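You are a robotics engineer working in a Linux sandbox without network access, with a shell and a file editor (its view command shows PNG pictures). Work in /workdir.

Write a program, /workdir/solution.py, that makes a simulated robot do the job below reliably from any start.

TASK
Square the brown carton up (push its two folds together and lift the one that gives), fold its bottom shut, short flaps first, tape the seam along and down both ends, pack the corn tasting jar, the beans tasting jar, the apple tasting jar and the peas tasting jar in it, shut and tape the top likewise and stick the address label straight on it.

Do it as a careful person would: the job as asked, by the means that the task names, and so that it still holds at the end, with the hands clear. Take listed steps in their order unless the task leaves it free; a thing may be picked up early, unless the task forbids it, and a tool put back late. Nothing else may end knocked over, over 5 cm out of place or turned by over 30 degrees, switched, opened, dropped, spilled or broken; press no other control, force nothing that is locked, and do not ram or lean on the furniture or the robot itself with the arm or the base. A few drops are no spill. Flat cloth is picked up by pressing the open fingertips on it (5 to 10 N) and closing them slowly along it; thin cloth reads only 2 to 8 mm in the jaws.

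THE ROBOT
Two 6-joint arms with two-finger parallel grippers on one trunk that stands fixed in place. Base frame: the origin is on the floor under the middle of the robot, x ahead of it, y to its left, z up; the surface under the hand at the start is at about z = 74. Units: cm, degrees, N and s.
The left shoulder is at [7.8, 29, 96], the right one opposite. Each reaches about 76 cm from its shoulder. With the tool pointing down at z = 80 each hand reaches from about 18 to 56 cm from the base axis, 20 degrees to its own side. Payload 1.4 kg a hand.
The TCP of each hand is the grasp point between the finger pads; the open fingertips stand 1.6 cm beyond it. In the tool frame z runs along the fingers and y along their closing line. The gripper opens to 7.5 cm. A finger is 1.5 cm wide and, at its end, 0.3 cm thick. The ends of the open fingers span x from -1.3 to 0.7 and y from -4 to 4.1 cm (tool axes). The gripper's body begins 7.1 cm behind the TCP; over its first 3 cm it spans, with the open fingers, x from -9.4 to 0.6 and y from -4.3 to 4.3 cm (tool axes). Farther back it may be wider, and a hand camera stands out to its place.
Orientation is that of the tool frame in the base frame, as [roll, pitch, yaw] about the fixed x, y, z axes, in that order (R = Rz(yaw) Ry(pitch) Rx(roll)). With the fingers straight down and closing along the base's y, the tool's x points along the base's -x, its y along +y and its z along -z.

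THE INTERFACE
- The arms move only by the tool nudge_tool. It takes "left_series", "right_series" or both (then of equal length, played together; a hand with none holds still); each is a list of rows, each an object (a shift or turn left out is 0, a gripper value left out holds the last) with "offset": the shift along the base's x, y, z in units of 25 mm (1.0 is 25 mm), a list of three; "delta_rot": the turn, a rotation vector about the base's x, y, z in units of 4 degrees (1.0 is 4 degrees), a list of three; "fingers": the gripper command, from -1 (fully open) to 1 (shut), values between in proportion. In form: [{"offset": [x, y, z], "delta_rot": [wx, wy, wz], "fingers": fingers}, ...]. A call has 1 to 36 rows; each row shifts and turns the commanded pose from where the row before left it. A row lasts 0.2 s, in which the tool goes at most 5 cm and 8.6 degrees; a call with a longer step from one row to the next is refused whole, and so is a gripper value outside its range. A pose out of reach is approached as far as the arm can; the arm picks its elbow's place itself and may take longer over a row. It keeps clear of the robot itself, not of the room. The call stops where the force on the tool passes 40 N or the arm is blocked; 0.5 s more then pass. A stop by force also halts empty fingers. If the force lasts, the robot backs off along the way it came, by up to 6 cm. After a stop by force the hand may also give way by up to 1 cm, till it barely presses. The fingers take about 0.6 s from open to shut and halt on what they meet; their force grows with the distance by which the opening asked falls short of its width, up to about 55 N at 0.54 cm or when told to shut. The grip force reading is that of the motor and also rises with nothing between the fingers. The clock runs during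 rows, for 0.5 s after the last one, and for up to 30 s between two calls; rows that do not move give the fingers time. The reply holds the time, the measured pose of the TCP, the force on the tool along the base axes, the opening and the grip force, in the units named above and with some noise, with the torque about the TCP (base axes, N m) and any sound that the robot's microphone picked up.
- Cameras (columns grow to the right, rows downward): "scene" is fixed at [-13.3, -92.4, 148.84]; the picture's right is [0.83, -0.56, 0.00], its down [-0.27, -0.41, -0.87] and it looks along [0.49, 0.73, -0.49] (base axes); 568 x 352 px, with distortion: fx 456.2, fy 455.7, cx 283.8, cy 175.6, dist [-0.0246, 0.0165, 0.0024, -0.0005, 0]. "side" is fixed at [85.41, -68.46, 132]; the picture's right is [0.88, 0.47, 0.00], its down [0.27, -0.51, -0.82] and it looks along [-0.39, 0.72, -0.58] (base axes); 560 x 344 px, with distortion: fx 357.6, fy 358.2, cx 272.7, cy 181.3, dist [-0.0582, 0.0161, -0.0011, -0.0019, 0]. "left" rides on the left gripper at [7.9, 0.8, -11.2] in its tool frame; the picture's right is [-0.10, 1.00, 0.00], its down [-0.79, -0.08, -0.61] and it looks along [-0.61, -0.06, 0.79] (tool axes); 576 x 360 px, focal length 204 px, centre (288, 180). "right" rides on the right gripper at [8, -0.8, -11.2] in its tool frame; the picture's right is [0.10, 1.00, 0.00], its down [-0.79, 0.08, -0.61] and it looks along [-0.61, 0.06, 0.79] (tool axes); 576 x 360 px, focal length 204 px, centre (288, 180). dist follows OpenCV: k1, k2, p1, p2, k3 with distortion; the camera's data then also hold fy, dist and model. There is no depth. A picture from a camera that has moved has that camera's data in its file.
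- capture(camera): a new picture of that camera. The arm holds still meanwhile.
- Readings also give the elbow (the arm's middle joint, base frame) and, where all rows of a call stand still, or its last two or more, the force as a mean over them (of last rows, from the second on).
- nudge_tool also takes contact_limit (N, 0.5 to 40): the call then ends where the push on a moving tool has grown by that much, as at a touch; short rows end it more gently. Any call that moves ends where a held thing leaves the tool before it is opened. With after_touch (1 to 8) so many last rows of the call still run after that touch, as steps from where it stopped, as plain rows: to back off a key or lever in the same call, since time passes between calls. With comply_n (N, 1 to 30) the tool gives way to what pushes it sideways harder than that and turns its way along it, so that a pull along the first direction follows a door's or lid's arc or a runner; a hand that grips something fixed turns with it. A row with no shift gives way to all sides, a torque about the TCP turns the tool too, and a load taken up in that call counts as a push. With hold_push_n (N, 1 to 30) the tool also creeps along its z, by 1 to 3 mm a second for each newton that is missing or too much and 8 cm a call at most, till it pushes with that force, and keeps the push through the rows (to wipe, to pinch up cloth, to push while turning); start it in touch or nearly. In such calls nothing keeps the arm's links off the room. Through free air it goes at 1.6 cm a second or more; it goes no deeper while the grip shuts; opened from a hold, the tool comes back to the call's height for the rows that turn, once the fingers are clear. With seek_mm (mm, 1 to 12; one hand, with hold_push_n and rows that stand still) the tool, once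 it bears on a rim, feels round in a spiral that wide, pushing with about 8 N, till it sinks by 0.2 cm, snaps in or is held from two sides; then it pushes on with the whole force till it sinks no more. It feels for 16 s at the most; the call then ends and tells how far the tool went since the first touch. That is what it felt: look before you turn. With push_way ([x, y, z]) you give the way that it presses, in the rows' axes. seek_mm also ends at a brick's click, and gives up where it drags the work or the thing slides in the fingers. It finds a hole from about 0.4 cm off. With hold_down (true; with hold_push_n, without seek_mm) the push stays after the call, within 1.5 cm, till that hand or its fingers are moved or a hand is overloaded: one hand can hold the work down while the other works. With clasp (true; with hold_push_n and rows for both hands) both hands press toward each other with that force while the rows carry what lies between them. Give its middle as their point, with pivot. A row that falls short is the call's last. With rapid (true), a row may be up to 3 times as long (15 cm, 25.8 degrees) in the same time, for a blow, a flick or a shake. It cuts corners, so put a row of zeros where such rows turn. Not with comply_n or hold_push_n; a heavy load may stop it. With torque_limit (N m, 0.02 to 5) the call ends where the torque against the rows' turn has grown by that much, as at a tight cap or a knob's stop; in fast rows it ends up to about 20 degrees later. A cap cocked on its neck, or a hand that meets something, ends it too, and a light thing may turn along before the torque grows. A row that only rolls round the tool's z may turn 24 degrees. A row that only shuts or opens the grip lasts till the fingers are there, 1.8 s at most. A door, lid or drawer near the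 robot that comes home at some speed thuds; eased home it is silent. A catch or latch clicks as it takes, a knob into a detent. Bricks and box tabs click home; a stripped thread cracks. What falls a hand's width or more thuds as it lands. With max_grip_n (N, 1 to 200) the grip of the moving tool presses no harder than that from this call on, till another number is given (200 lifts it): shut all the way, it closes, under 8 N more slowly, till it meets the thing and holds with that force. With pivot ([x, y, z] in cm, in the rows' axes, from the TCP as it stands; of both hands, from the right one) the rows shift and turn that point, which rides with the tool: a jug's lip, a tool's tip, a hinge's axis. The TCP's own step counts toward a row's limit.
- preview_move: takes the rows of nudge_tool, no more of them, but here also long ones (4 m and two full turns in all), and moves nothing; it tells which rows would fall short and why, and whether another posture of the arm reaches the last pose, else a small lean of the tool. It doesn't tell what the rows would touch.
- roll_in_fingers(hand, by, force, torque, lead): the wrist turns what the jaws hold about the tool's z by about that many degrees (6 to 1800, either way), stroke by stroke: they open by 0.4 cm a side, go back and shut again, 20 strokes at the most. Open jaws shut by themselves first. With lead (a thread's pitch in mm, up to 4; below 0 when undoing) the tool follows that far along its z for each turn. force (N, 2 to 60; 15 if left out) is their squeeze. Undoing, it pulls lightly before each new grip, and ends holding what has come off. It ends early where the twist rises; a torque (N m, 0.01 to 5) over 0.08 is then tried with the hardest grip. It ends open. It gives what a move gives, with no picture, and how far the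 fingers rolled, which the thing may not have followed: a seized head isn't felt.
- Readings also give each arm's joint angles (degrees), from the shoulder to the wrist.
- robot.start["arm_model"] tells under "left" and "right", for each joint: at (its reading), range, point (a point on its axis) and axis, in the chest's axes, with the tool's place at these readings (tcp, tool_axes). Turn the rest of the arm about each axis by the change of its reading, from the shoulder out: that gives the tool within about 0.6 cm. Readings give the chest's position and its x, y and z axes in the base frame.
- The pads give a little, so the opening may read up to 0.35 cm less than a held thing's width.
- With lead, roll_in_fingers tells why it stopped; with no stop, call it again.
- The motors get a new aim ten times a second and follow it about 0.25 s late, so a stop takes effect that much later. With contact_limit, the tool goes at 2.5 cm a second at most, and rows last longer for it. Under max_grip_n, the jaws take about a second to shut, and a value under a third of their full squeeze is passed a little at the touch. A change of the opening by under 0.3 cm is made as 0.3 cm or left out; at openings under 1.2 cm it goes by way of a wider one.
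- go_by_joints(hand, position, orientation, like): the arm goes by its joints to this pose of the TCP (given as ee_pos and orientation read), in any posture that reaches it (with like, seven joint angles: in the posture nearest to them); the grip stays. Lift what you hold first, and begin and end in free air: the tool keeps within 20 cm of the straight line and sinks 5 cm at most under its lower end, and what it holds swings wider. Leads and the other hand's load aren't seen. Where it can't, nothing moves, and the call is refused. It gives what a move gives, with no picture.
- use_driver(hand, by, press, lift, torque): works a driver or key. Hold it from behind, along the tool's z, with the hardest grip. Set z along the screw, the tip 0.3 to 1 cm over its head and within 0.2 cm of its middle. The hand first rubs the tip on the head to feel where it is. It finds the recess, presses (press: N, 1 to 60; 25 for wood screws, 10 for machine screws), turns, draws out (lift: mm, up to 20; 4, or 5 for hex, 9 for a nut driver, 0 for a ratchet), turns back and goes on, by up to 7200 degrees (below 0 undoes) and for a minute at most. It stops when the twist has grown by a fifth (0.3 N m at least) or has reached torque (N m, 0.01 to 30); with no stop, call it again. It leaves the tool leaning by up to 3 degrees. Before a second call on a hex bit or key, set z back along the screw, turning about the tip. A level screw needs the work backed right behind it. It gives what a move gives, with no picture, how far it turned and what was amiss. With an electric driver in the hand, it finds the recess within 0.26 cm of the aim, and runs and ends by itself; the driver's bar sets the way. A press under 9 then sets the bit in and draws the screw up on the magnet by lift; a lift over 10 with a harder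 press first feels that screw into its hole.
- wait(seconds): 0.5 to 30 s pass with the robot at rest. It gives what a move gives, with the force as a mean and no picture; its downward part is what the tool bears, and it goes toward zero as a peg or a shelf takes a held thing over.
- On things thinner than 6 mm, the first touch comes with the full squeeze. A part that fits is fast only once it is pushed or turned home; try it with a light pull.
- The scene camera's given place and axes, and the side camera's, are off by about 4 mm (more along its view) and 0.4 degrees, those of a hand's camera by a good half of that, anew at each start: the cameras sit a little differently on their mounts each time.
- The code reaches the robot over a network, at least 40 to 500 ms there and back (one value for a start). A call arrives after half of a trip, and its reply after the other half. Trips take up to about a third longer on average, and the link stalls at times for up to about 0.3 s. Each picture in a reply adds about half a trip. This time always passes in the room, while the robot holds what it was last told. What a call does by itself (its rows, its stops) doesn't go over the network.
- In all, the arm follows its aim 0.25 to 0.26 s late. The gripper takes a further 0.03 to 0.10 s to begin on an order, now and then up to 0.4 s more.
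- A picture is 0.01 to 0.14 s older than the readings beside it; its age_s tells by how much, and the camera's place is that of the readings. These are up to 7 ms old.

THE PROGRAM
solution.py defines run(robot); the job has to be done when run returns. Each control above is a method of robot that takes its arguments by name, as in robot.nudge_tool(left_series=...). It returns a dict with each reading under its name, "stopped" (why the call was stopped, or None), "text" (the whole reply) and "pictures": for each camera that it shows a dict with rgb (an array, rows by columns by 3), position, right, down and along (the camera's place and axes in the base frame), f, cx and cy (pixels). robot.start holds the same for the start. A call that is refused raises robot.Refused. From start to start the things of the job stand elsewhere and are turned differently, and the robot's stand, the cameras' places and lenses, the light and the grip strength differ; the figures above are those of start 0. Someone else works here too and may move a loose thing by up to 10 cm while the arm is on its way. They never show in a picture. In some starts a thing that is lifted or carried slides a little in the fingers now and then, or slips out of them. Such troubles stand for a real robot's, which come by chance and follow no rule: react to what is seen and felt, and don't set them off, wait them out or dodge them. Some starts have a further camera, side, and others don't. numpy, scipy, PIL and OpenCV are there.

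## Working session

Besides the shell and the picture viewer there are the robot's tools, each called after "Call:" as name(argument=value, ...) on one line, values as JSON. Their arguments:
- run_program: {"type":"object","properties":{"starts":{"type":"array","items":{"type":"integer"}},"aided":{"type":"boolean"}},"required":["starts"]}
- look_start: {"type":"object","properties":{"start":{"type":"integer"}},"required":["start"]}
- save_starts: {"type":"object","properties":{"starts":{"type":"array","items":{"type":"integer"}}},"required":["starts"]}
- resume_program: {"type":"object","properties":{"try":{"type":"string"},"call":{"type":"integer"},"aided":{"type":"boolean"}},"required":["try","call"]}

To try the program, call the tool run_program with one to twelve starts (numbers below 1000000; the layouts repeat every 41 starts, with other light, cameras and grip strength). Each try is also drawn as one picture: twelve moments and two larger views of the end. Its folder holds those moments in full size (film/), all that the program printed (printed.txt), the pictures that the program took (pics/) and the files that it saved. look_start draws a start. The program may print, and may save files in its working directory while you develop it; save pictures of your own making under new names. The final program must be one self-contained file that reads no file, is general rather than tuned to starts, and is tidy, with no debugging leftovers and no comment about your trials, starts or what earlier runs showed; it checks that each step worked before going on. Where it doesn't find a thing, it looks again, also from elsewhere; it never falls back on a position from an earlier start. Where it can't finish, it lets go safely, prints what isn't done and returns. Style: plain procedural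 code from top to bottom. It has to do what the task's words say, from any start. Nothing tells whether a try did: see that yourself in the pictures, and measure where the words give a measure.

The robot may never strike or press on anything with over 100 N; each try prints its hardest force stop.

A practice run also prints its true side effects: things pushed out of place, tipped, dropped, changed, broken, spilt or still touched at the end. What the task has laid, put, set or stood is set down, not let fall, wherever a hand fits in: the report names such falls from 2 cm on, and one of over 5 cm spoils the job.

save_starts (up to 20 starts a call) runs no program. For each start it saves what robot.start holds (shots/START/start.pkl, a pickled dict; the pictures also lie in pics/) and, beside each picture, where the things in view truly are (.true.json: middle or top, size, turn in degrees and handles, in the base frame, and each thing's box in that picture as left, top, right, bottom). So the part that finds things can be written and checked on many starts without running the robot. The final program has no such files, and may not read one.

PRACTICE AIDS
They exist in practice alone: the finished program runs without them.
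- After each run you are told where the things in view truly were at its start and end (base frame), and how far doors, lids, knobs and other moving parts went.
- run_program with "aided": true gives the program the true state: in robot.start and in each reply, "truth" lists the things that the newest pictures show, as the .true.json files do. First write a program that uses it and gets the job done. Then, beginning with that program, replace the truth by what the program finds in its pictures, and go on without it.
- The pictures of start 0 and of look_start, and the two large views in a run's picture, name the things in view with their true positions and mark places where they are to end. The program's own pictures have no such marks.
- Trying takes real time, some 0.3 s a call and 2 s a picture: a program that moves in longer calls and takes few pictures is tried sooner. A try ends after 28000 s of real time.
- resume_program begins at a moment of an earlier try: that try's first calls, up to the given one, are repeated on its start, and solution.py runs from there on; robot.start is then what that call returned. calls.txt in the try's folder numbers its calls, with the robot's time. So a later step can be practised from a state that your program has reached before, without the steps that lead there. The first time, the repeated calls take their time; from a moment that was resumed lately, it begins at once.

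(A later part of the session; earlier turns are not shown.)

```bash
cd /workdir && ls && wc -l src/*.py && cat src/p1_arm.py
```

```text
__pycache__
build.py
crop.py
dev.py
dry.py
ed.py
flip.py
geo.py
jac.py
job.py
k1.py
k2.py
kin.py
lg.py
lib.py
mock.py
mont.py
pack.py
pics
plan.py
replay.py
runs
see.py
shots
shut.py
solution.py
src
start0
tape.py
tmp
tr.py
tt.sh
up.py
vis.py
  451 src/p1_arm.py
   84 src/p2_see.py
  171 src/p3_fit.py
  344 src/p4_find.py
  282 src/p5_square.py
  134 src/p6_fold.py
   91 src/p7_carry.py
  208 src/p8_tape.py
  115 src/p9_pack.py
  111 src/pa_label.py
   38 src/pb_run.py
 2029 total
"""Makes up the carton, packs the four jars in it, tapes it shut and labels it.

Lengths are in cm, angles in degrees, forces in N and torques in N m.
"""
import re
from collections import namedtuple
from itertools import combinations, product

import cv2
import numpy as np
from scipy.ndimage import gaussian_filter1d, maximum_filter1d
from scipy.sparse.csgraph import dijkstra
from scipy.spatial.transform import Rotation

DEG = np.pi / 180
X, Y, Z = np.eye(3)
TABLE = 74.0
WIDE = 7.5
HINGE = (4.18, 4.57)    # from the carton's middle to the hinges of its short and its long flaps
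FLAP = 6.85
JARS = ('corn', 'beans', 'apple', 'peas')
HANDS = ('left', 'right')
SIDE = {'left': -1, 'right': 1}
OTHER = {'left': 'right', 'right': 'left'}
SHOULDER = {'left': np.array([6, 30, 96.0]), 'right': np.array([6, -30, 96.0])}
UPPER_ARM, FOREARM, WRIST, HAND, HAND_OFFSET = 26.405, 25.22, 7.40, 16.63, 4.41
LOW = np.array([-148, -88, 2, -88, 2, -118.0])
HIGH = np.array([173, 118, 175, 88, 178, 118.0])
SERVO_GIVE = 1 / np.array([5, 5, 5, 0.33, 0.35, 0.21])      # degrees per N m that the readings show
LINK_GIVE = np.array([0.04, 0.04, 0.04, 0.45, 0.5, 0.5])    # degrees per N m that they do not show
PARK = {'left': np.array([6, -10, 115, 55, 90, 0.0]), 'right': np.array([-20, -10, 115, 55, 90, 0.0])}

# A waypoint: the true pose of the TCP, the force and torque that it exerts, and the jaws' opening.
Way = namedtuple('Way', 'p R push gap')

RNG = np.random.default_rng(0)
LINK = {}       # the robot and its newest readings
SENT = {}       # per hand, the pose that the robot was last told
AIM = {}        # per hand, the waypoint that this stands for
HELD = {}       # per hand, the weight and the shape of what it carries
FAULT = {'left': np.zeros(17), 'right': np.zeros(17), 'scene': np.zeros(6), 'side': np.zeros(6)}
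PLACE = {}      # where the things are
CARTON = {}     # how the carton stands, and its state: x, y, yaw, corner angle and the open end's four folds
SOLID = {}      # the boxes that they fill


# ---------------------------------------------------------------- geometry

def dot(a, b):
    return (a * b).sum(-1)


def norm(a):
    return np.sqrt(dot(a, a))


def unit(a):
    return a / (norm(a)[..., None] + 1e-9)


def spin(axis, angle):
    a = np.asarray(angle)[..., None, None] * DEG
    K = np.array([[0, -axis[2], axis[1]], [axis[2], 0, -axis[0]], [-axis[1], axis[0], 0]])
    return np.eye(3) + np.sin(a) * K + (1 - np.cos(a)) * (K @ K)


def heading(yaw):
    return np.array([np.cos(yaw * DEG), np.sin(yaw * DEG), 0])


def bearing(v):
    return np.arctan2(v[1], v[0]) / DEG


def wrap(angle, period=360):
    return (angle + period / 2) % period - period / 2


def level(p, z):
    return np.array([p[0], p[1], z])


def tool(yaw=0, lean=0, roll=0):
    """Fingers down, rolled about the vertical, leaned to point ahead, and headed by yaw."""
    return spin(Z, yaw) @ spin(Y, -lean) @ spin(Z, roll) * [-1, 1, -1]


def way(p, R, gap, force=(0, 0, 0), at=None):
    p = np.asarray(p, float)
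    torque = np.zeros(3) if at is None else np.cross(at - p, force) / 100
    return Way(p, R, np.concatenate([force, torque]), gap)


def shifted(w, by=0, gap=None):
    """The waypoint moved, and no longer pushing."""
    return way(w.p + by, w.R, w.gap if gap is None else gap)


def stack(ways):
    return Way(*[np.array(field, float) for field in zip(*ways)])


# ---------------------------------------------------------------- kinematics

def joints_for(hand, p, R):
    """The joint angles for a pose, and by how many degrees the elbow is short of its full stretch."""
    s, x, z = SIDE[hand], R[..., 0], R[..., 2]
    d = p - HAND * z - HAND_OFFSET * x - SHOULDER[hand]
    out = unit(d * [1, 1, 0])
    across = np.cross(Z, out)
    sideways = dot(z, across)
    flat = unit(z - across * sideways[..., None])
    d = d - WRIST * flat
    r, up = dot(d, out) - 2, d[..., 2]
    span = np.hypot(r, up)
    bend = np.arccos(np.clip((span ** 2 - UPPER_ARM ** 2 - FOREARM ** 2) / (2 * UPPER_ARM * FOREARM), -1, 1))
    lift = np.arctan2(r, up) - np.arctan2(FOREARM * np.sin(bend), UPPER_ARM + FOREARM * np.cos(bend))
    bend = bend + 13.75 * DEG
    pitch = np.arctan2(dot(flat, out), flat[..., 2]) % (2 * np.pi)
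    x0 = np.cross(across, flat)
    q = [s * np.arctan2(out[..., 1], out[..., 0]), lift, bend, pitch - lift - bend,
         np.pi / 2 - s * np.arcsin(np.clip(sideways, -1, 1)), s * np.arctan2(dot(x, np.cross(z, x0)), dot(x, x0))]
    return np.stack(q, -1) / DEG, (UPPER_ARM + FOREARM - 0.25 - span) * 8


def frames(hand, q):
    """The TCP, the tool's axes, and each joint's axis and a point on it."""
    s = SIDE[hand]
    A = spin(Z, s * q[..., 0])
    across = A[..., 1]
    shoulder = SHOULDER[hand] + 2 * A[..., 0]
    elbow = shoulder + UPPER_ARM * (A @ spin(Y, q[..., 1]))[..., 2]
    cuff = elbow + FOREARM * (A @ spin(Y, q[..., 1] + q[..., 2] - 13.75))[..., 2]
    B = A @ spin(Y, q[..., 1] + q[..., 2] + q[..., 3])
    wrist = cuff + WRIST * B[..., 2]
    R = B @ spin(X, s * (q[..., 4] - 90)) @ spin(Z, s * q[..., 5])
    axes = np.stack([s * A[..., 2], across, across, across, s * B[..., 0], s * R[..., 2]], -2)
    points = np.stack([shoulder - 2 * A[..., 0], shoulder, elbow, cuff, wrist, wrist], -2)
    return wrist + HAND * R[..., 2] + HAND_OFFSET * R[..., 0], R, axes, points


def joint_torques(hand, q, push):
    """The joint torques that go into the push and into carrying what the hand holds."""
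    p, R, axes, points = frames(hand, q)
    force, torque = push[..., :3], push[..., 3:]
    if hand in HELD:
        weight = HELD[hand]['weight'] * Z
        force, torque = force + weight, torque + np.cross(R @ HELD[hand]['middle'], weight) / 100
    return dot(axes, np.cross(p[..., None, :] - points, force[..., None, :]) / 100 + torque[..., None, :])


def misreading(hand, q, fault):
    """True minus read joint angles: the encoders' offsets and the sag under the arm's own weight."""
    _, R, axes, points = frames(hand, q)
    middles = (points[..., 1:5, :] + points[..., 2:6, :]) / 2
    middles = np.concatenate([middles, (points[..., 5, :] + 7 * R[..., 2])[..., None, :]], -2)
    borne = np.triu(np.ones((6, 6)))[:, 1:] * [11.8, 9.8, 4.4, 3.4, 5.9]
    torque = dot(axes, np.cross(borne @ middles - borne.sum(1)[:, None] * points, -Z)) / 100
    give = np.array([0, 0.04, 0.02, 0.5, 1.3, 0]) + fault[..., 15:17] @ np.eye(6)[3:5]
    return fault[..., :6] + give * torque


def commanded(hand, w):
    """For waypoints: the joint angles to ask for, the true ones, and the degrees left to the arm's limits."""
    q, stretch = joints_for(hand, w.p - FAULT[hand][12:15], w.R)
    asked = q - misreading(hand, q, FAULT[hand]) + (SERVO_GIVE + LINK_GIVE) * joint_torques(hand, q, w.push)
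    spare = np.minimum(np.minimum(asked, q) - LOW, HIGH - np.maximum(asked, q)).min(-1)
    return asked, q, np.minimum(spare, stretch)


def reading(hand, name):
    return np.array(LINK['now'][hand + '_' + name], float)


def read_pose(hand):
    return reading(hand, 'ee_pos'), Rotation.from_euler('xyz', reading(hand, 'orientation'), degrees=True).as_matrix()


def true_joints(hand):
    q = joints_for(hand, *read_pose(hand))[0]
    strain = (joints_for(hand, *SENT[hand])[0] - q) / SERVO_GIVE
    return q + misreading(hand, q, FAULT[hand]) - LINK_GIVE * strain


def way_at(hand, q, gap):
    p, R = frames(hand, q)[:2]
    return way(p + FAULT[hand][12:15], R, gap)


def here(hand):
    """Where the hand truly is."""
    return way_at(hand, true_joints(hand), AIM[hand].gap if hand in AIM else WIDE)


def take_as_aim(hand):
    SENT[hand] = read_pose(hand)
    AIM[hand] = here(hand)


# ---------------------------------------------------------------- clearance

FINGER_BALLS = [(-0.3, 0.2, 0.9, 0.7), (-0.6, 0.3, -0.5, 1.0), (-0.2, 0.6, -2.2, 0.8), (-3.4, 0.6, -2.2, 1.1),
                (-0.3, 1.0, -4.2, 1.1), (-2.8, 1.0, -4.2, 1.2), (-5.4, 1.0, -4.2, 1.2), (-0.6, 1.3, -6.2, 1.3),
                (-4.4, 1.3, -6.2, 1.3), (-7.6, 1.3, -6.2, 1.3)]
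# Balls that fill the hand, fingertips first: centre in the tool's axes, radius, and the finger they ride on.
HAND_BALLS = np.array([(x, s * y, z, r, s) for x, y, z, r in FINGER_BALLS for s in (1, -1)]
                      + [(x, y, -8.6, 1.6, 0) for x in (-0.9, -4.4, -7.9) for y in (-3, 0, 3)]
                      + [(-4.4, 0, -12.5, 3.3, 0), (-4.4, 0, -16.6, 3.8, 0), (2, 0, -11.2, 0.9, 0),
                         (5, 0, -11.2, 1.1, 0), (7.9, 0, -11.2, 2.0, 0)])


def box(middle, half, axes=np.eye(3)):
    return np.asarray(middle, float), np.asarray(half, float), axes


BODY = [box([4, 0, 82], [12.2, 44, 5.6]), box([-4, 0, 115], [3.5, 3.5, 30])]


def solids(*without):
    return [b for name, boxes in SOLID.items() if name not in without for b in boxes]


def distance(points, boxes):
    least = np.full(points.shape[:-1], 99.0)
    for middle, half, axes in boxes:
        e = np.abs((points - middle) @ axes) - half
        least = np.minimum(least, norm(np.maximum(e, 0)) + np.minimum(e.max(-1), 0))
    return least


def arm_balls(hand, q, gap):
    """Centres and radii of balls that fill the hand, its load and the arm, and their room to the robot."""
    p, R, axes, points = frames(hand, q)
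    balls = np.concatenate([HAND_BALLS, HELD[hand]['balls']]) if hand in HELD else HAND_BALLS
    local = balls[:, :3] + np.asarray(gap)[..., None, None] / 2 * balls[:, 4:] * Y
    tip = p[..., None, :] + local @ np.swapaxes(R, -1, -2)
    shoulder, elbow, cuff, wrist = (points[..., k:k + 1, :] for k in (1, 2, 3, 4))
    upper = shoulder + (elbow - shoulder) * np.linspace(-0.2, 0.8, 6)[:, None]
    own = (norm(tip[..., None, :] - upper[..., None, :5, :]).min(-1) - balls[:, 3] - 4).min(-1)
    crook = elbow + 6 * unit(np.cross(cuff - elbow, axes[..., 1:2, :]))
    forearm = cuff + (crook - cuff) * np.linspace(0, 1, 5)[:, None]
    centres = np.concatenate([tip, wrist - 6 * SIDE[hand] * axes[..., 4:5, :], forearm, elbow, upper[..., 2:, :]], -2)
    radii = np.r_[balls[:, 3], [3.8] * 11]
    own = np.minimum(own, (distance(centres, BODY) - radii).min(-1))
    return centres + FAULT[hand][12:15], radii, own


def between(a, b):
    """The room between the two arms' balls; the robot keeps its thick links farther apart than its hands."""
    (ca, ra), (cb, rb) = ((centres, radii + 1.5 * (radii > 3.5)) for centres, radii, *_ in (a, b))
    square = dot(ca, ca)[..., :, None] + dot(cb, cb)[..., None, :] - 2 * ca @ np.swapaxes(cb, -1, -2)
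    return (np.sqrt(np.maximum(square, 0)) - ra[:, None] - rb).min((-1, -2))


def room(hand, plans, boxes, near=(), other=None, tips=4):
    """For each plan (a list of waypoints), the least room that it leaves; five degrees of joint range count as 1.

    The fingertips may touch the boxes in near, which holds a list of them for each waypoint or one for all;
    other holds the other hand's waypoints.
    """
    w = stack([stack(plan) for plan in plans])
    _, q, spare = commanded(hand, w)
    centres, radii, own = arm_balls(hand, q, w.gap)
    least = np.minimum(np.minimum(spare / 5, own), (distance(centres, boxes) - radii).min(-1))
    for k, touched in enumerate(near):
        part = slice(None) if len(near) == 1 else k
        gaps = distance(centres[:, part, tips:], touched) - radii[tips:]
        least[:, part] = np.minimum(least[:, part], gaps.min(-1) + 0.8)
    if other is not None:
        o = stack(other)
        theirs = arm_balls(OTHER[hand], commanded(OTHER[hand], o)[1], o.gap)
        least = np.minimum(least, between((centres, radii), theirs) - 0.8)
    return least.min(1)


def choose(hand, plan, options, boxes, cost=None, enough=1.5, **around):
    """The option whose plan leaves enough room at the least cost, and the room that it leaves."""
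    options = list(options)
    rooms = np.concatenate([room(hand, [plan(*o) for o in options[k:k + 200]], boxes, **around)
                            for k in range(0, len(options), 200)])
    costs = np.array([cost(*o) for o in options]) if cost else 0
    best = np.argmax(np.minimum(rooms, enough) + 0.05 * rooms - costs)
    return options[best], rooms[best]


# ---------------------------------------------------------------- motion

def need(condition, trouble):
    if not condition:
        raise RuntimeError(trouble)


def blend(a, b, count):
    turn = Rotation.from_matrix(b.R @ a.R.T).as_rotvec()
    return [Way(a.p + t * (b.p - a.p), Rotation.from_rotvec(t * turn).as_matrix() @ a.R,
                a.push + t * (b.push - a.push), b.gap) for t in np.arange(1, count + 1) / count]


def strides(p, R):
    turns = Rotation.from_matrix(R[1:] @ np.swapaxes(R[:-1], 1, 2)).as_rotvec(degrees=True)
    return np.diff(p, axis=0), turns


def send(tracks, **limits):
    """Plays one waypoint a row for each hand; True if the robot stopped before the end."""
    poses, finer = {}, 1
    for hand, track in tracks.items():
        asked, _, spare = commanded(hand, stack(track))
        need(spare.min() > -6, 'a place is out of the %s hand\'s reach' % hand)
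        p, R = frames(hand, np.clip(asked, LOW, HIGH))[:2]
        poses[hand] = np.concatenate([[SENT[hand][0]], p]), np.concatenate([[SENT[hand][1]], R])
        shifts, turns = strides(*poses[hand])
        finer = max(finer, int(max(norm(shifts).max() / 4.9, norm(turns).max() / 8.5)) + 1)
    count = max(1, 36 // finer)
    for first in range(0, len(track), count):
        series = {}
        for hand, (p, R) in poses.items():
            p, R, part = p[first:first + count + 1], R[first:first + count + 1], tracks[hand][first:first + count]
            series[hand + '_series'] = [
                {'offset': (shift / 2.5 / finer).tolist(), 'delta_rot': (turn / 4 / finer).tolist(),
                 'fingers': float(1 - 2 * w.gap / WIDE)}
                for shift, turn, w in zip(*strides(p, R), part) for _ in range(finer)]
            SENT[hand], AIM[hand] = (p[-1], R[-1]), part[-1]
        reply = LINK['now'] = LINK['robot'].nudge_tool(**series, **limits)
        stopped = reply['stopped'] or 'would meet' in reply['text']
        for hand in tracks:
            if stopped or hand + ' hand out of reach' in reply['text']:
                take_as_aim(hand)
        if 'left the tool' in str(stopped) and not any(hand in HELD for hand in tracks):
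            done = first + (int(re.search(r'row (\d+)', stopped + ' row 1').group(1)) - 1) // finer
            return send({hand: track[done:] for hand, track in tracks.items()}, **limits)
        if stopped:
            return True
    return False


def move(ways, step=3.0, turn=7.5, **limits):
    """Moves the hands straight through their waypoints, which they reach at the same moments."""
    tracks = {hand: [AIM[hand]] for hand in ways}
    for targets in zip(*ways.values()):
        count = 1
        for hand, target in zip(ways, targets):
            shift, angle = strides(*frames(hand, commanded(hand, stack([tracks[hand][-1], target]))[0])[:2])
            count = max(count, int(np.ceil(max(norm(shift[0]) / step, norm(angle[0]) / turn))))
        for hand, target in zip(ways, targets):
            tracks[hand] += blend(tracks[hand][-1], target, count)
    stopped = send({hand: track[1:] for hand, track in tracks.items()}, **limits)
    need(not stopped or 'contact_limit' in limits, 'a move was cut short')
    return stopped


def go(hand, *ways, **pace):
    return move({hand: ways}, **pace)


def set_jaws(hand, gap, rows=3, **limits):
    """Opens or shuts the jaws and returns their opening."""
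    send({hand: [AIM[hand]._replace(gap=gap)] * rows}, **limits)
    return float(reading(hand, 'grip_width'))


def gap_on_way(hand, q, goal):
    """The jaws keep their opening for the first half of a way."""
    p = frames(hand, q)[0] + FAULT[hand][12:15]
    return np.where(norm(p - AIM[hand].p) < norm(p - goal.p) - 0.1, AIM[hand].gap, goal.gap)


def route(hand, goal, boxes):
    """Joint angles to pass on a free way to the goal, found on a random roadmap; None if there is none."""
    ends = commanded(hand, stack([AIM[hand], goal]))[1]
    theirs = arm_balls(OTHER[hand], true_joints(OTHER[hand]), AIM[OTHER[hand]].gap)
    end_points = frames(hand, ends)[0]
    lever = np.array([0.7, 0.7, 0.6, 0.4, 0.35, 0.25])

    def free(q):
        centres, radii, own = arm_balls(hand, q, gap_on_way(hand, q, goal))
        around = np.minimum((distance(centres, boxes) - radii).min(-1), between((centres, radii), theirs) - 1)
        return np.minimum(around, own)

    def spare(q):
        wanted = (end_room + 0.15 * norm(frames(hand, q)[0][:, None] - end_points)).min(1)
        return free(q) - np.minimum(wanted, 2) + 0.3

    end_room = free(ends)
    if between(arm_balls(hand, ends[1], goal.gap), theirs) < 0.5:
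        return None
    for count, spread in ((0, 0), (80, 12), (160, 22), (240, 35)):
        t = np.clip(RNG.uniform(-0.4, 1.4, (count, 1)), 0, 1)
        scatter = RNG.normal(0, spread, (count, 6)) * RNG.uniform(0.2, 1.2, (count, 1))
        extra = np.clip(ends[0] + t * (ends[1] - ends[0]) + scatter, LOW + [6, 6, 28, 6, 6, 6], HIGH - 6)
        nodes = np.concatenate([ends, extra[spare(extra) > 0][:70]]) if count else ends
        length = norm((nodes[:, None] - nodes) * lever) + 3
        checked = np.zeros(length.shape, bool)
        for _ in range(250):
            total, before = dijkstra(length, indices=1, return_predecessors=True)
            if not np.isfinite(total[0]):
                break
            path = [0]
            while path[-1] != 1:
                path.append(before[path[-1]])
            for a, b in zip(path, path[1:]):
                if not checked[a, b] and spare(np.linspace(nodes[a], nodes[b], int(length[a, b] / 1.5))).min() < 0:
                    length[a, b] = length[b, a] = 0
                    break
                checked[a, b] = checked[b, a] = True
            else:
                return nodes[path]
    return None


def travel(hand, goal, without=(), step=4.2, turn=7.5):
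    """Takes the hand through free air to the goal, round everything that is known."""
    need(commanded(hand, goal)[2] > -4, 'a place is out of the %s hand\'s reach' % hand)
    path, other = route(hand, goal, solids(*without)), OTHER[hand]
    if path is None and not AIM[other].push.any() and norm(AIM[other].p - way_at(other, PARK[other], 0).p) > 2:
        park(other)
        path = route(hand, goal, solids(*without))
    need(path is not None, 'the %s hand finds no free way' % hand)
    track = []
    for a, b in zip(path, path[1:]):
        shifts, turns = strides(*frames(hand, np.linspace(a, b, 21))[:2])
        rows = np.r_[0, np.cumsum(np.maximum(norm(shifts) / step, norm(turns) / turn) + 1e-6)]
        times = np.interp(np.linspace(0, rows[-1], int(rows[-1]) + 2)[1:], rows, np.linspace(0, 1, 21))
        track += [way_at(hand, q, gap_on_way(hand, q, goal)) for q in a + np.outer(times, b - a)]
    need(not send({hand: track}), 'a move was cut short')
    if hand not in HELD and norm(read_pose(hand)[0] - SENT[hand][0]) > 0.7:
        take_as_aim(hand)
    if norm(AIM[hand].p - goal.p) > 0.3:
        go(hand, goal)


def park(hand):
    travel(hand, way_at(hand, PARK[hand], AIM[hand].gap))


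def hold(hand, w, weight, middle, centres, radius):
    """Notes what the hand has taken: its weight and balls that fill it, as they lie with the hand at waypoint w."""
    local = (np.asarray(centres) - w.p) @ w.R
    HELD[hand] = {'home': w, 'weight': weight, 'middle': (middle - w.p) @ w.R,
                  'balls': np.c_[local, np.broadcast_to(radius, len(local)), np.zeros(len(local))]}


def pause(seconds):
    count = int(np.ceil(seconds / 30))
    for _ in range(count):
        LINK['now'] = LINK['robot'].wait(seconds=seconds / count)


def heard(sound):
    return sum(line.count(sound) for line in LINK['now']['text'].split('\n') if line.startswith('heard'))
```

```bash
cd /workdir && cat src/p2_see.py src/p3_fit.py
```

```text
# ---------------------------------------------------------------- pictures

CUBE = np.array(list(product((-1, 1), repeat=3)))


def aim_views(views):
    """Sets where each picture was truly taken from."""
    for camera, fault in FAULT.items():
        own = [v for v in views if v['camera'] == camera]
        p, R, mount = np.zeros((len(own), 3)), [np.eye(3)] * len(own), fault
        if own and camera in HANDS:
            q, give = np.array([v['joints'] for v in own]).swapaxes(0, 1)
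            p, R = frames(camera, q + misreading(camera, q, fault) - give)[:2]
            p, mount = p + fault[12:15], fault[6:12]
        turn = Rotation.from_rotvec(mount[:3], degrees=True).as_matrix()
        for v, origin, axes in zip(own, p, R):
            v['at'], v['axes'] = origin + axes @ (v['mount'][0] + mount[3:]), axes @ turn @ v['mount'][1]


def project(view, points):
    d = (points - view['at']) @ view['axes']
    x, y = np.moveaxis(d[..., :2] / np.maximum(d[..., 2:], 0.3), -1, 0)
    if view['dist'].any():
        k1, k2, p1, p2, k3 = view['dist']
        r = np.minimum(x * x + y * y, 1.5)
        s = 1 + r * (k1 + r * (k2 + r * k3))
        x, y = x * s + 2 * p1 * x * y + p2 * (r + 2 * x * x), y * s + p1 * (r + 2 * y * y) + 2 * p2 * x * y
    return np.stack([x, y], -1) * view['focus'] + view['centre']


def depth(view, points):
    return (points - view['at']) @ view['axes'][:, 2]


def sample(image, pixels):
    flat = pixels.astype(np.float32).reshape(len(pixels), -1, 2)
    return cv2.remap(image, flat, None, cv2.INTER_LINEAR).reshape(pixels.shape[:-1] + image.shape[2:])


def arm_hulls(hand):
    """Sets of points whose hulls cover the arm and what it holds."""
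    p, R, _, joints = frames(hand, true_joints(hand))
    half = reading(hand, 'grip_width') / 2
    finger = np.array([(0.8, -0.2, 1.8), (0.8, 0.5, 1.8), (-1.5, -0.2, 1.8), (-1.5, 0.6, 1.8), (0.8, -0.2, -7.1),
                       (0.8, 3.1, -7.1), (-9.4, -0.2, -6.5), (-9.4, 3.1, -7.1)]) + half * Y
    parts = [finger, finger * [1, -1, 1], CUBE * [5.1, max(half + 3, 4.5), 0.6] - [4.3, 0, 7.6],
             CUBE * [5.1, 4.5, 2] - [4.3, 0, 10], CUBE * [3.6, 3.6, 4.5] - [4.4, 0, 16],
             CUBE * [5, 2.4, 2] + [5.5, 0, -11.5]]
    if hand in HELD:
        balls = HELD[hand]['balls']
        parts.append((balls[:, None, :3] + 0.8 * CUBE * balls[:, None, 3:4]).reshape(-1, 3))
    links = [np.concatenate([a + 3.4 * CUBE, b + 3.4 * CUBE]) for a, b in zip(joints[1:4], joints[2:5])]
    return [hull + FAULT[hand][12:15] for hull in [p + part @ R.T for part in parts] + links]


def look(camera):
    """Takes a picture. Its tone holds the logarithms of brightness, of red over green and of green over blue."""
    picture = LINK['robot'].capture(camera=camera)['pictures'][camera]
    at = np.array(picture['position'], float)
    axes = Rotation.from_matrix(np.c_[picture['right'], picture['down'], picture['along']]).as_matrix()
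    red, green, blue = cv2.split(np.log(cv2.GaussianBlur(picture['rgb'].astype(np.float32), (0, 0), 0.6) + 12))
    view = {'camera': camera, 'rgb': picture['rgb'], 'mount': (at, axes),
            'focus': np.array([picture['f'], picture.get('fy', picture['f'])]),
            'centre': np.array([picture['cx'], picture['cy']]) - 0.5,
            'dist': np.array(picture.get('dist', np.zeros(5)), float),
            'tone': cv2.merge([green, 3 * (red - green), 1.5 * (green - blue)]),
            'clear': np.full(red.shape, 999, np.float32)}
    if camera in HANDS:
        p, R = read_pose(camera)
        q = joints_for(camera, p, R)[0]
        view['mount'] = (at - p) @ R, R.T @ axes
        view['joints'] = q, q + misreading(camera, q, FAULT[camera]) - true_joints(camera)
    aim_views([view])
    for hull in arm_hulls('left') + arm_hulls('right'):
        ahead = depth(view, hull)
        if ahead.min() > 0.3:
            outline = cv2.convexHull(np.clip(project(view, hull), -9000, 9000).astype(np.int32))
            covered = cv2.fillConvexPoly(np.zeros(red.shape, np.uint8), outline, 1) > 0
            view['clear'][covered] = np.minimum(view['clear'][covered], ahead.mean())
    return view


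def fixed_views():
    return [look(camera) for camera in ('scene', 'side') if camera in LINK['cameras']]
# ---------------------------------------------------------------- shapes and their edges in the pictures

def pieces(corners, counts):
    """A line through the corners, cut into so many pieces a side."""
    corners = np.asarray(corners, float)
    sides = zip(corners, corners[1:], np.broadcast_to(counts, len(corners) - 1))
    points = np.concatenate([np.linspace(a, b, n, endpoint=False) for a, b, n in sides] + [corners[-1:]])
    return np.stack([points[:-1], points[1:]], 1)


def joined(shapes):
    """A shape is a pair: pieces of its edges, and the rectangles (corner, side, side) that may hide them."""
    return tuple(np.concatenate(part) for part in zip(*shapes))


def placed(shape, origin, axes):
    return shape[0] @ axes.T + origin, shape[1] @ axes.T + np.outer(X, origin)


def ring(middle, radius, count=12):
    return pieces([middle + radius * heading(a) for a in np.linspace(0, 360, count + 1)], 1), np.zeros((0, 3, 3))


def block(middle, half):
    middle, sides = np.asarray(middle, float), np.diag(half)
    square = np.array([(1, 1, 0), (-1, 1, 0), (-1, -1, 0), (1, -1, 0), (1, 1, 0)])
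    counts = [max(2, int(0.8 * half[k % 2])) for k in range(4)]
    edges = [pieces(middle + (square + s * Z) * half, counts) for s in ((1, -1) if half[2] > 0.1 else (1,))]
    if half[2] > 1.5:
        edges += [pieces(middle + np.array([c - Z, c + Z]) * half, 3) for c in square[:4]]
    faces = [[middle + s * sides[k] - sides[k - 1] - sides[k - 2], 2 * sides[k - 1], 2 * sides[k - 2]]
             for k in range(3) for s in (1, -1)]
    return np.concatenate(edges), np.array(faces)


def unblocked(eye, points, faces):
    corner, a, b = faces.swapaxes(0, 1)
    normal, ray = unit(np.cross(a, b)), points - eye
    t = dot(corner - eye, normal) / (ray @ normal.T + 1e-9)
    hit = eye + t[..., None] * ray[:, None] - corner
    inside = np.maximum(np.abs(dot(hit, a) / dot(a, a) - 0.5), np.abs(dot(hit, b) / dot(b, b) - 0.5)) < 0.5
    return ~((t > 0) & (t < 1) & inside & (np.abs(dot(points[:, None] - corner, normal)) > 0.1)).any(1)


def profiles(view, shape, span):
    """For the edge pieces in sight: their numbers, their normals, and the picture's edge strength along these."""
    edges, faces = shape
    middles = edges.mean(1)
    pixels, ahead = project(view, middles), depth(view, middles)
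    run = np.diff(project(view, edges), axis=1)[:, 0]
    inside = (pixels > 0).all(1) & (pixels < view['clear'].shape[::-1]).all(1)
    seen = np.flatnonzero(inside & (ahead > 3) & (norm(run) > 2) & unblocked(view['at'], middles, faces))
    along, length = unit(run[seen]), np.minimum(norm(run[seen]), 14)[:, None]
    normal = along[:, ::-1] * [-1, 1]
    if not len(seen):
        return seen, normal, np.zeros((0, 2 * span + 1))
    line = pixels[seen, None] + np.arange(-span - 4, span + 5)[:, None] * normal[:, None]
    strip = line[:, :, None] + np.linspace(-0.45, 0.45, 7)[:, None] * (length * along)[:, None, None]
    tone = sample(view['tone'], strip).mean(2)
    free = ~maximum_filter1d(sample(view['clear'], line) < ahead[seen, None], 9, axis=1)[:, 4:-4]
    step = norm(tone[:, 2:] - tone[:, :-2])
    step = np.maximum(step[:, 3:-3] - 0.8 * np.minimum(step[:, :-6], step[:, 6:]) - 0.012, 0) * free
    peak = maximum_filter1d(step, 5, axis=1)
    strength = step ** 2 / (peak + 1e-6) / (peak + 0.06) * np.sqrt(length / 14)
    keep = free.mean(1) > 0.3
    return seen[keep], normal[keep], strength[keep]


def best_shift(strength, slopes, start, scale):
    """The change of the parameters, in their spreads, that lays the most pieces on edges, and the share that do."""
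    rows = np.arange(len(strength), dtype=np.float32)
    blurred = {w: gaussian_filter1d(maximum_filter1d(strength, w), 0.35 * w + 0.2).astype(np.float32)
               for w in (1, 3, 5, 9)}

    def worth(width, shifts):
        columns = (shifts @ slopes.T + strength.shape[1] // 2).astype(np.float32)
        hits = cv2.remap(blurred[width], columns, np.tile(rows, (len(shifts), 1)), cv2.INTER_LINEAR)
        return hits.sum(1) - 0.5 * dot(start + shifts, start + shifts)

    found = []
    for widest in (9, 5, 3):
        mean, spread = np.zeros(len(start)), np.eye(len(start)) * scale ** 2
        for turn in range(16):
            shifts = RNG.multivariate_normal(mean, spread, 1500 if turn < 3 else 400)
            pixels = np.sqrt(dot(slopes @ spread, slopes).mean())
            width = 1 if pixels < 1.5 or turn > 12 else min(widest, 3 if pixels < 4 else 5 if pixels < 9 else 9)
            best = shifts[np.argsort(-worth(width, shifts))[:40]]
            mean, spread = best.mean(0), 0.75 * np.cov(best.T) + 0.2 * spread
        found.append(mean)
    shift = found[np.argmax(worth(1, np.array(found)))]
    return shift, worth(3, shift[None])[0] / (len(strength) + 4)


def fit(views, model, guess, spread, scales=(1, 0.4, 0.12)):
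    """The parameters near the guess that lay the model's edges on those in the pictures, and how well (0 to 1)."""
    x, steps = np.array(guess, float), np.diag(spread)[np.nonzero(spread)]
    gone = np.zeros(len(steps))
    for scale in scales:
        shape = model(x)
        middles = shape[0].mean(1)
        varied = np.array([model(x + 0.05 * step)[0].mean(1) for step in steps])
        strength, slopes = [], []
        for view in views:
            seen, normal, profile = profiles(view, shape, int(10 + 50 * scale))
            strength.append(profile)
            slopes.append(dot(project(view, varied[:, seen]) - project(view, middles[seen]), normal).T / 0.05)
        if sum(map(len, strength)) < 8:
            return x, 0
        shift, score = best_shift(np.concatenate(strength), np.concatenate(slopes), gone, scale)
        x, gone = x + shift @ steps, gone + shift
    return x, score


# ---------------------------------------------------------------- calibration

ARM_SPREAD = [0.5, 0.5, 0.5, 2.5, 2, 2] + [0.25] * 3 + [0.2] * 3 + [0.6, 0.4, 0.4] + [0.4, 0.6]
FAULT_SPREAD = np.array(2 * ARM_SPREAD + [0.4] * 12)


def match_features(views):
    """Spots seen in two pictures: the pictures' numbers and the rays to the spot in each camera's axes."""
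    sift = cv2.SIFT_create(900, contrastThreshold=0.015)
    rays, marks, pairs, paired = [], [], [], []
    for view in views:
        mask = cv2.erode((view['clear'] > 900).astype(np.uint8), np.ones((9, 9)))
        spots, mark = sift.detectAndCompute(cv2.cvtColor(view['rgb'], cv2.COLOR_RGB2GRAY), mask)
        need(len(spots) > 2, 'the %s camera shows nothing' % view['camera'])
        flat = (np.array([[s.pt] for s in spots]) - 0.25 - view['centre']) / view['focus']
        rays.append(unit(np.c_[cv2.undistortPoints(flat, np.eye(3), view['dist'])[:, 0], np.ones(len(spots))]))
        marks.append(np.sqrt(mark / mark.sum(1, keepdims=True)))
    for a, b in combinations(range(len(views)), 2):
        unlike = 1 - marks[a] @ marks[b].T
        partner, two = unlike.argmin(1), np.partition(unlike, 1, axis=1)
        sure = (two[:, 0] < 0.55 * two[:, 1]) & (unlike.argmin(0)[partner] == np.arange(len(partner)))
        pairs += [(a, b)] * sure.sum()
        paired.append(np.stack([rays[a][sure], rays[b][partner[sure]]], 1))
    return np.array(pairs), np.concatenate(paired)


def sight_lines(views, matches):
    pairs, rays = matches
    at, axes = np.array([v['at'] for v in views]), np.array([v['axes'] for v in views])
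    return at[pairs.T], np.einsum('knij,nkj->kni', axes[pairs.T], rays)


def mismatch(views, matches):
    """By how many degrees the two sight lines to each spot miss each other."""
    at, (a, b) = sight_lines(views, matches)
    base = at[1] - at[0]
    slack = np.hypot(norm(np.cross(a, np.cross(b, base))), norm(np.cross(b, np.cross(base, a))))
    return dot(base, np.cross(a, b)) / (slack + 1e-9) / DEG


def adjust(views, misfit, tolerances, x=(), spread=()):
    """Sets the faults of arms and cameras, and the parameters x, so that the misfit (degrees) is least."""
    def errors(values):
        FAULT.update(zip(FAULT, np.split(values[:46], [17, 34, 40])))
        aim_views(views)
        return misfit(values[46:])

    values = np.concatenate([*FAULT.values(), x])
    prior, spread = np.r_[np.zeros(46), x], np.r_[FAULT_SPREAD, spread]
    for turn, tolerance in enumerate(tolerances):
        error = errors(values)
        if turn % 4 == 0:
            slopes = np.array([errors(values + 0.01 * step) - error for step in np.eye(len(values))]) / 0.01
        weighted = slopes / (2 * tolerance * (1 + (error / tolerance / 1.5) ** 2)) ** 2
        values = values - np.linalg.solve(weighted @ slopes.T + np.diag(spread ** -2.0),
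                                          weighted @ error + (values - prior) / spread ** 2)
    errors(values)
    return values[46:]
```

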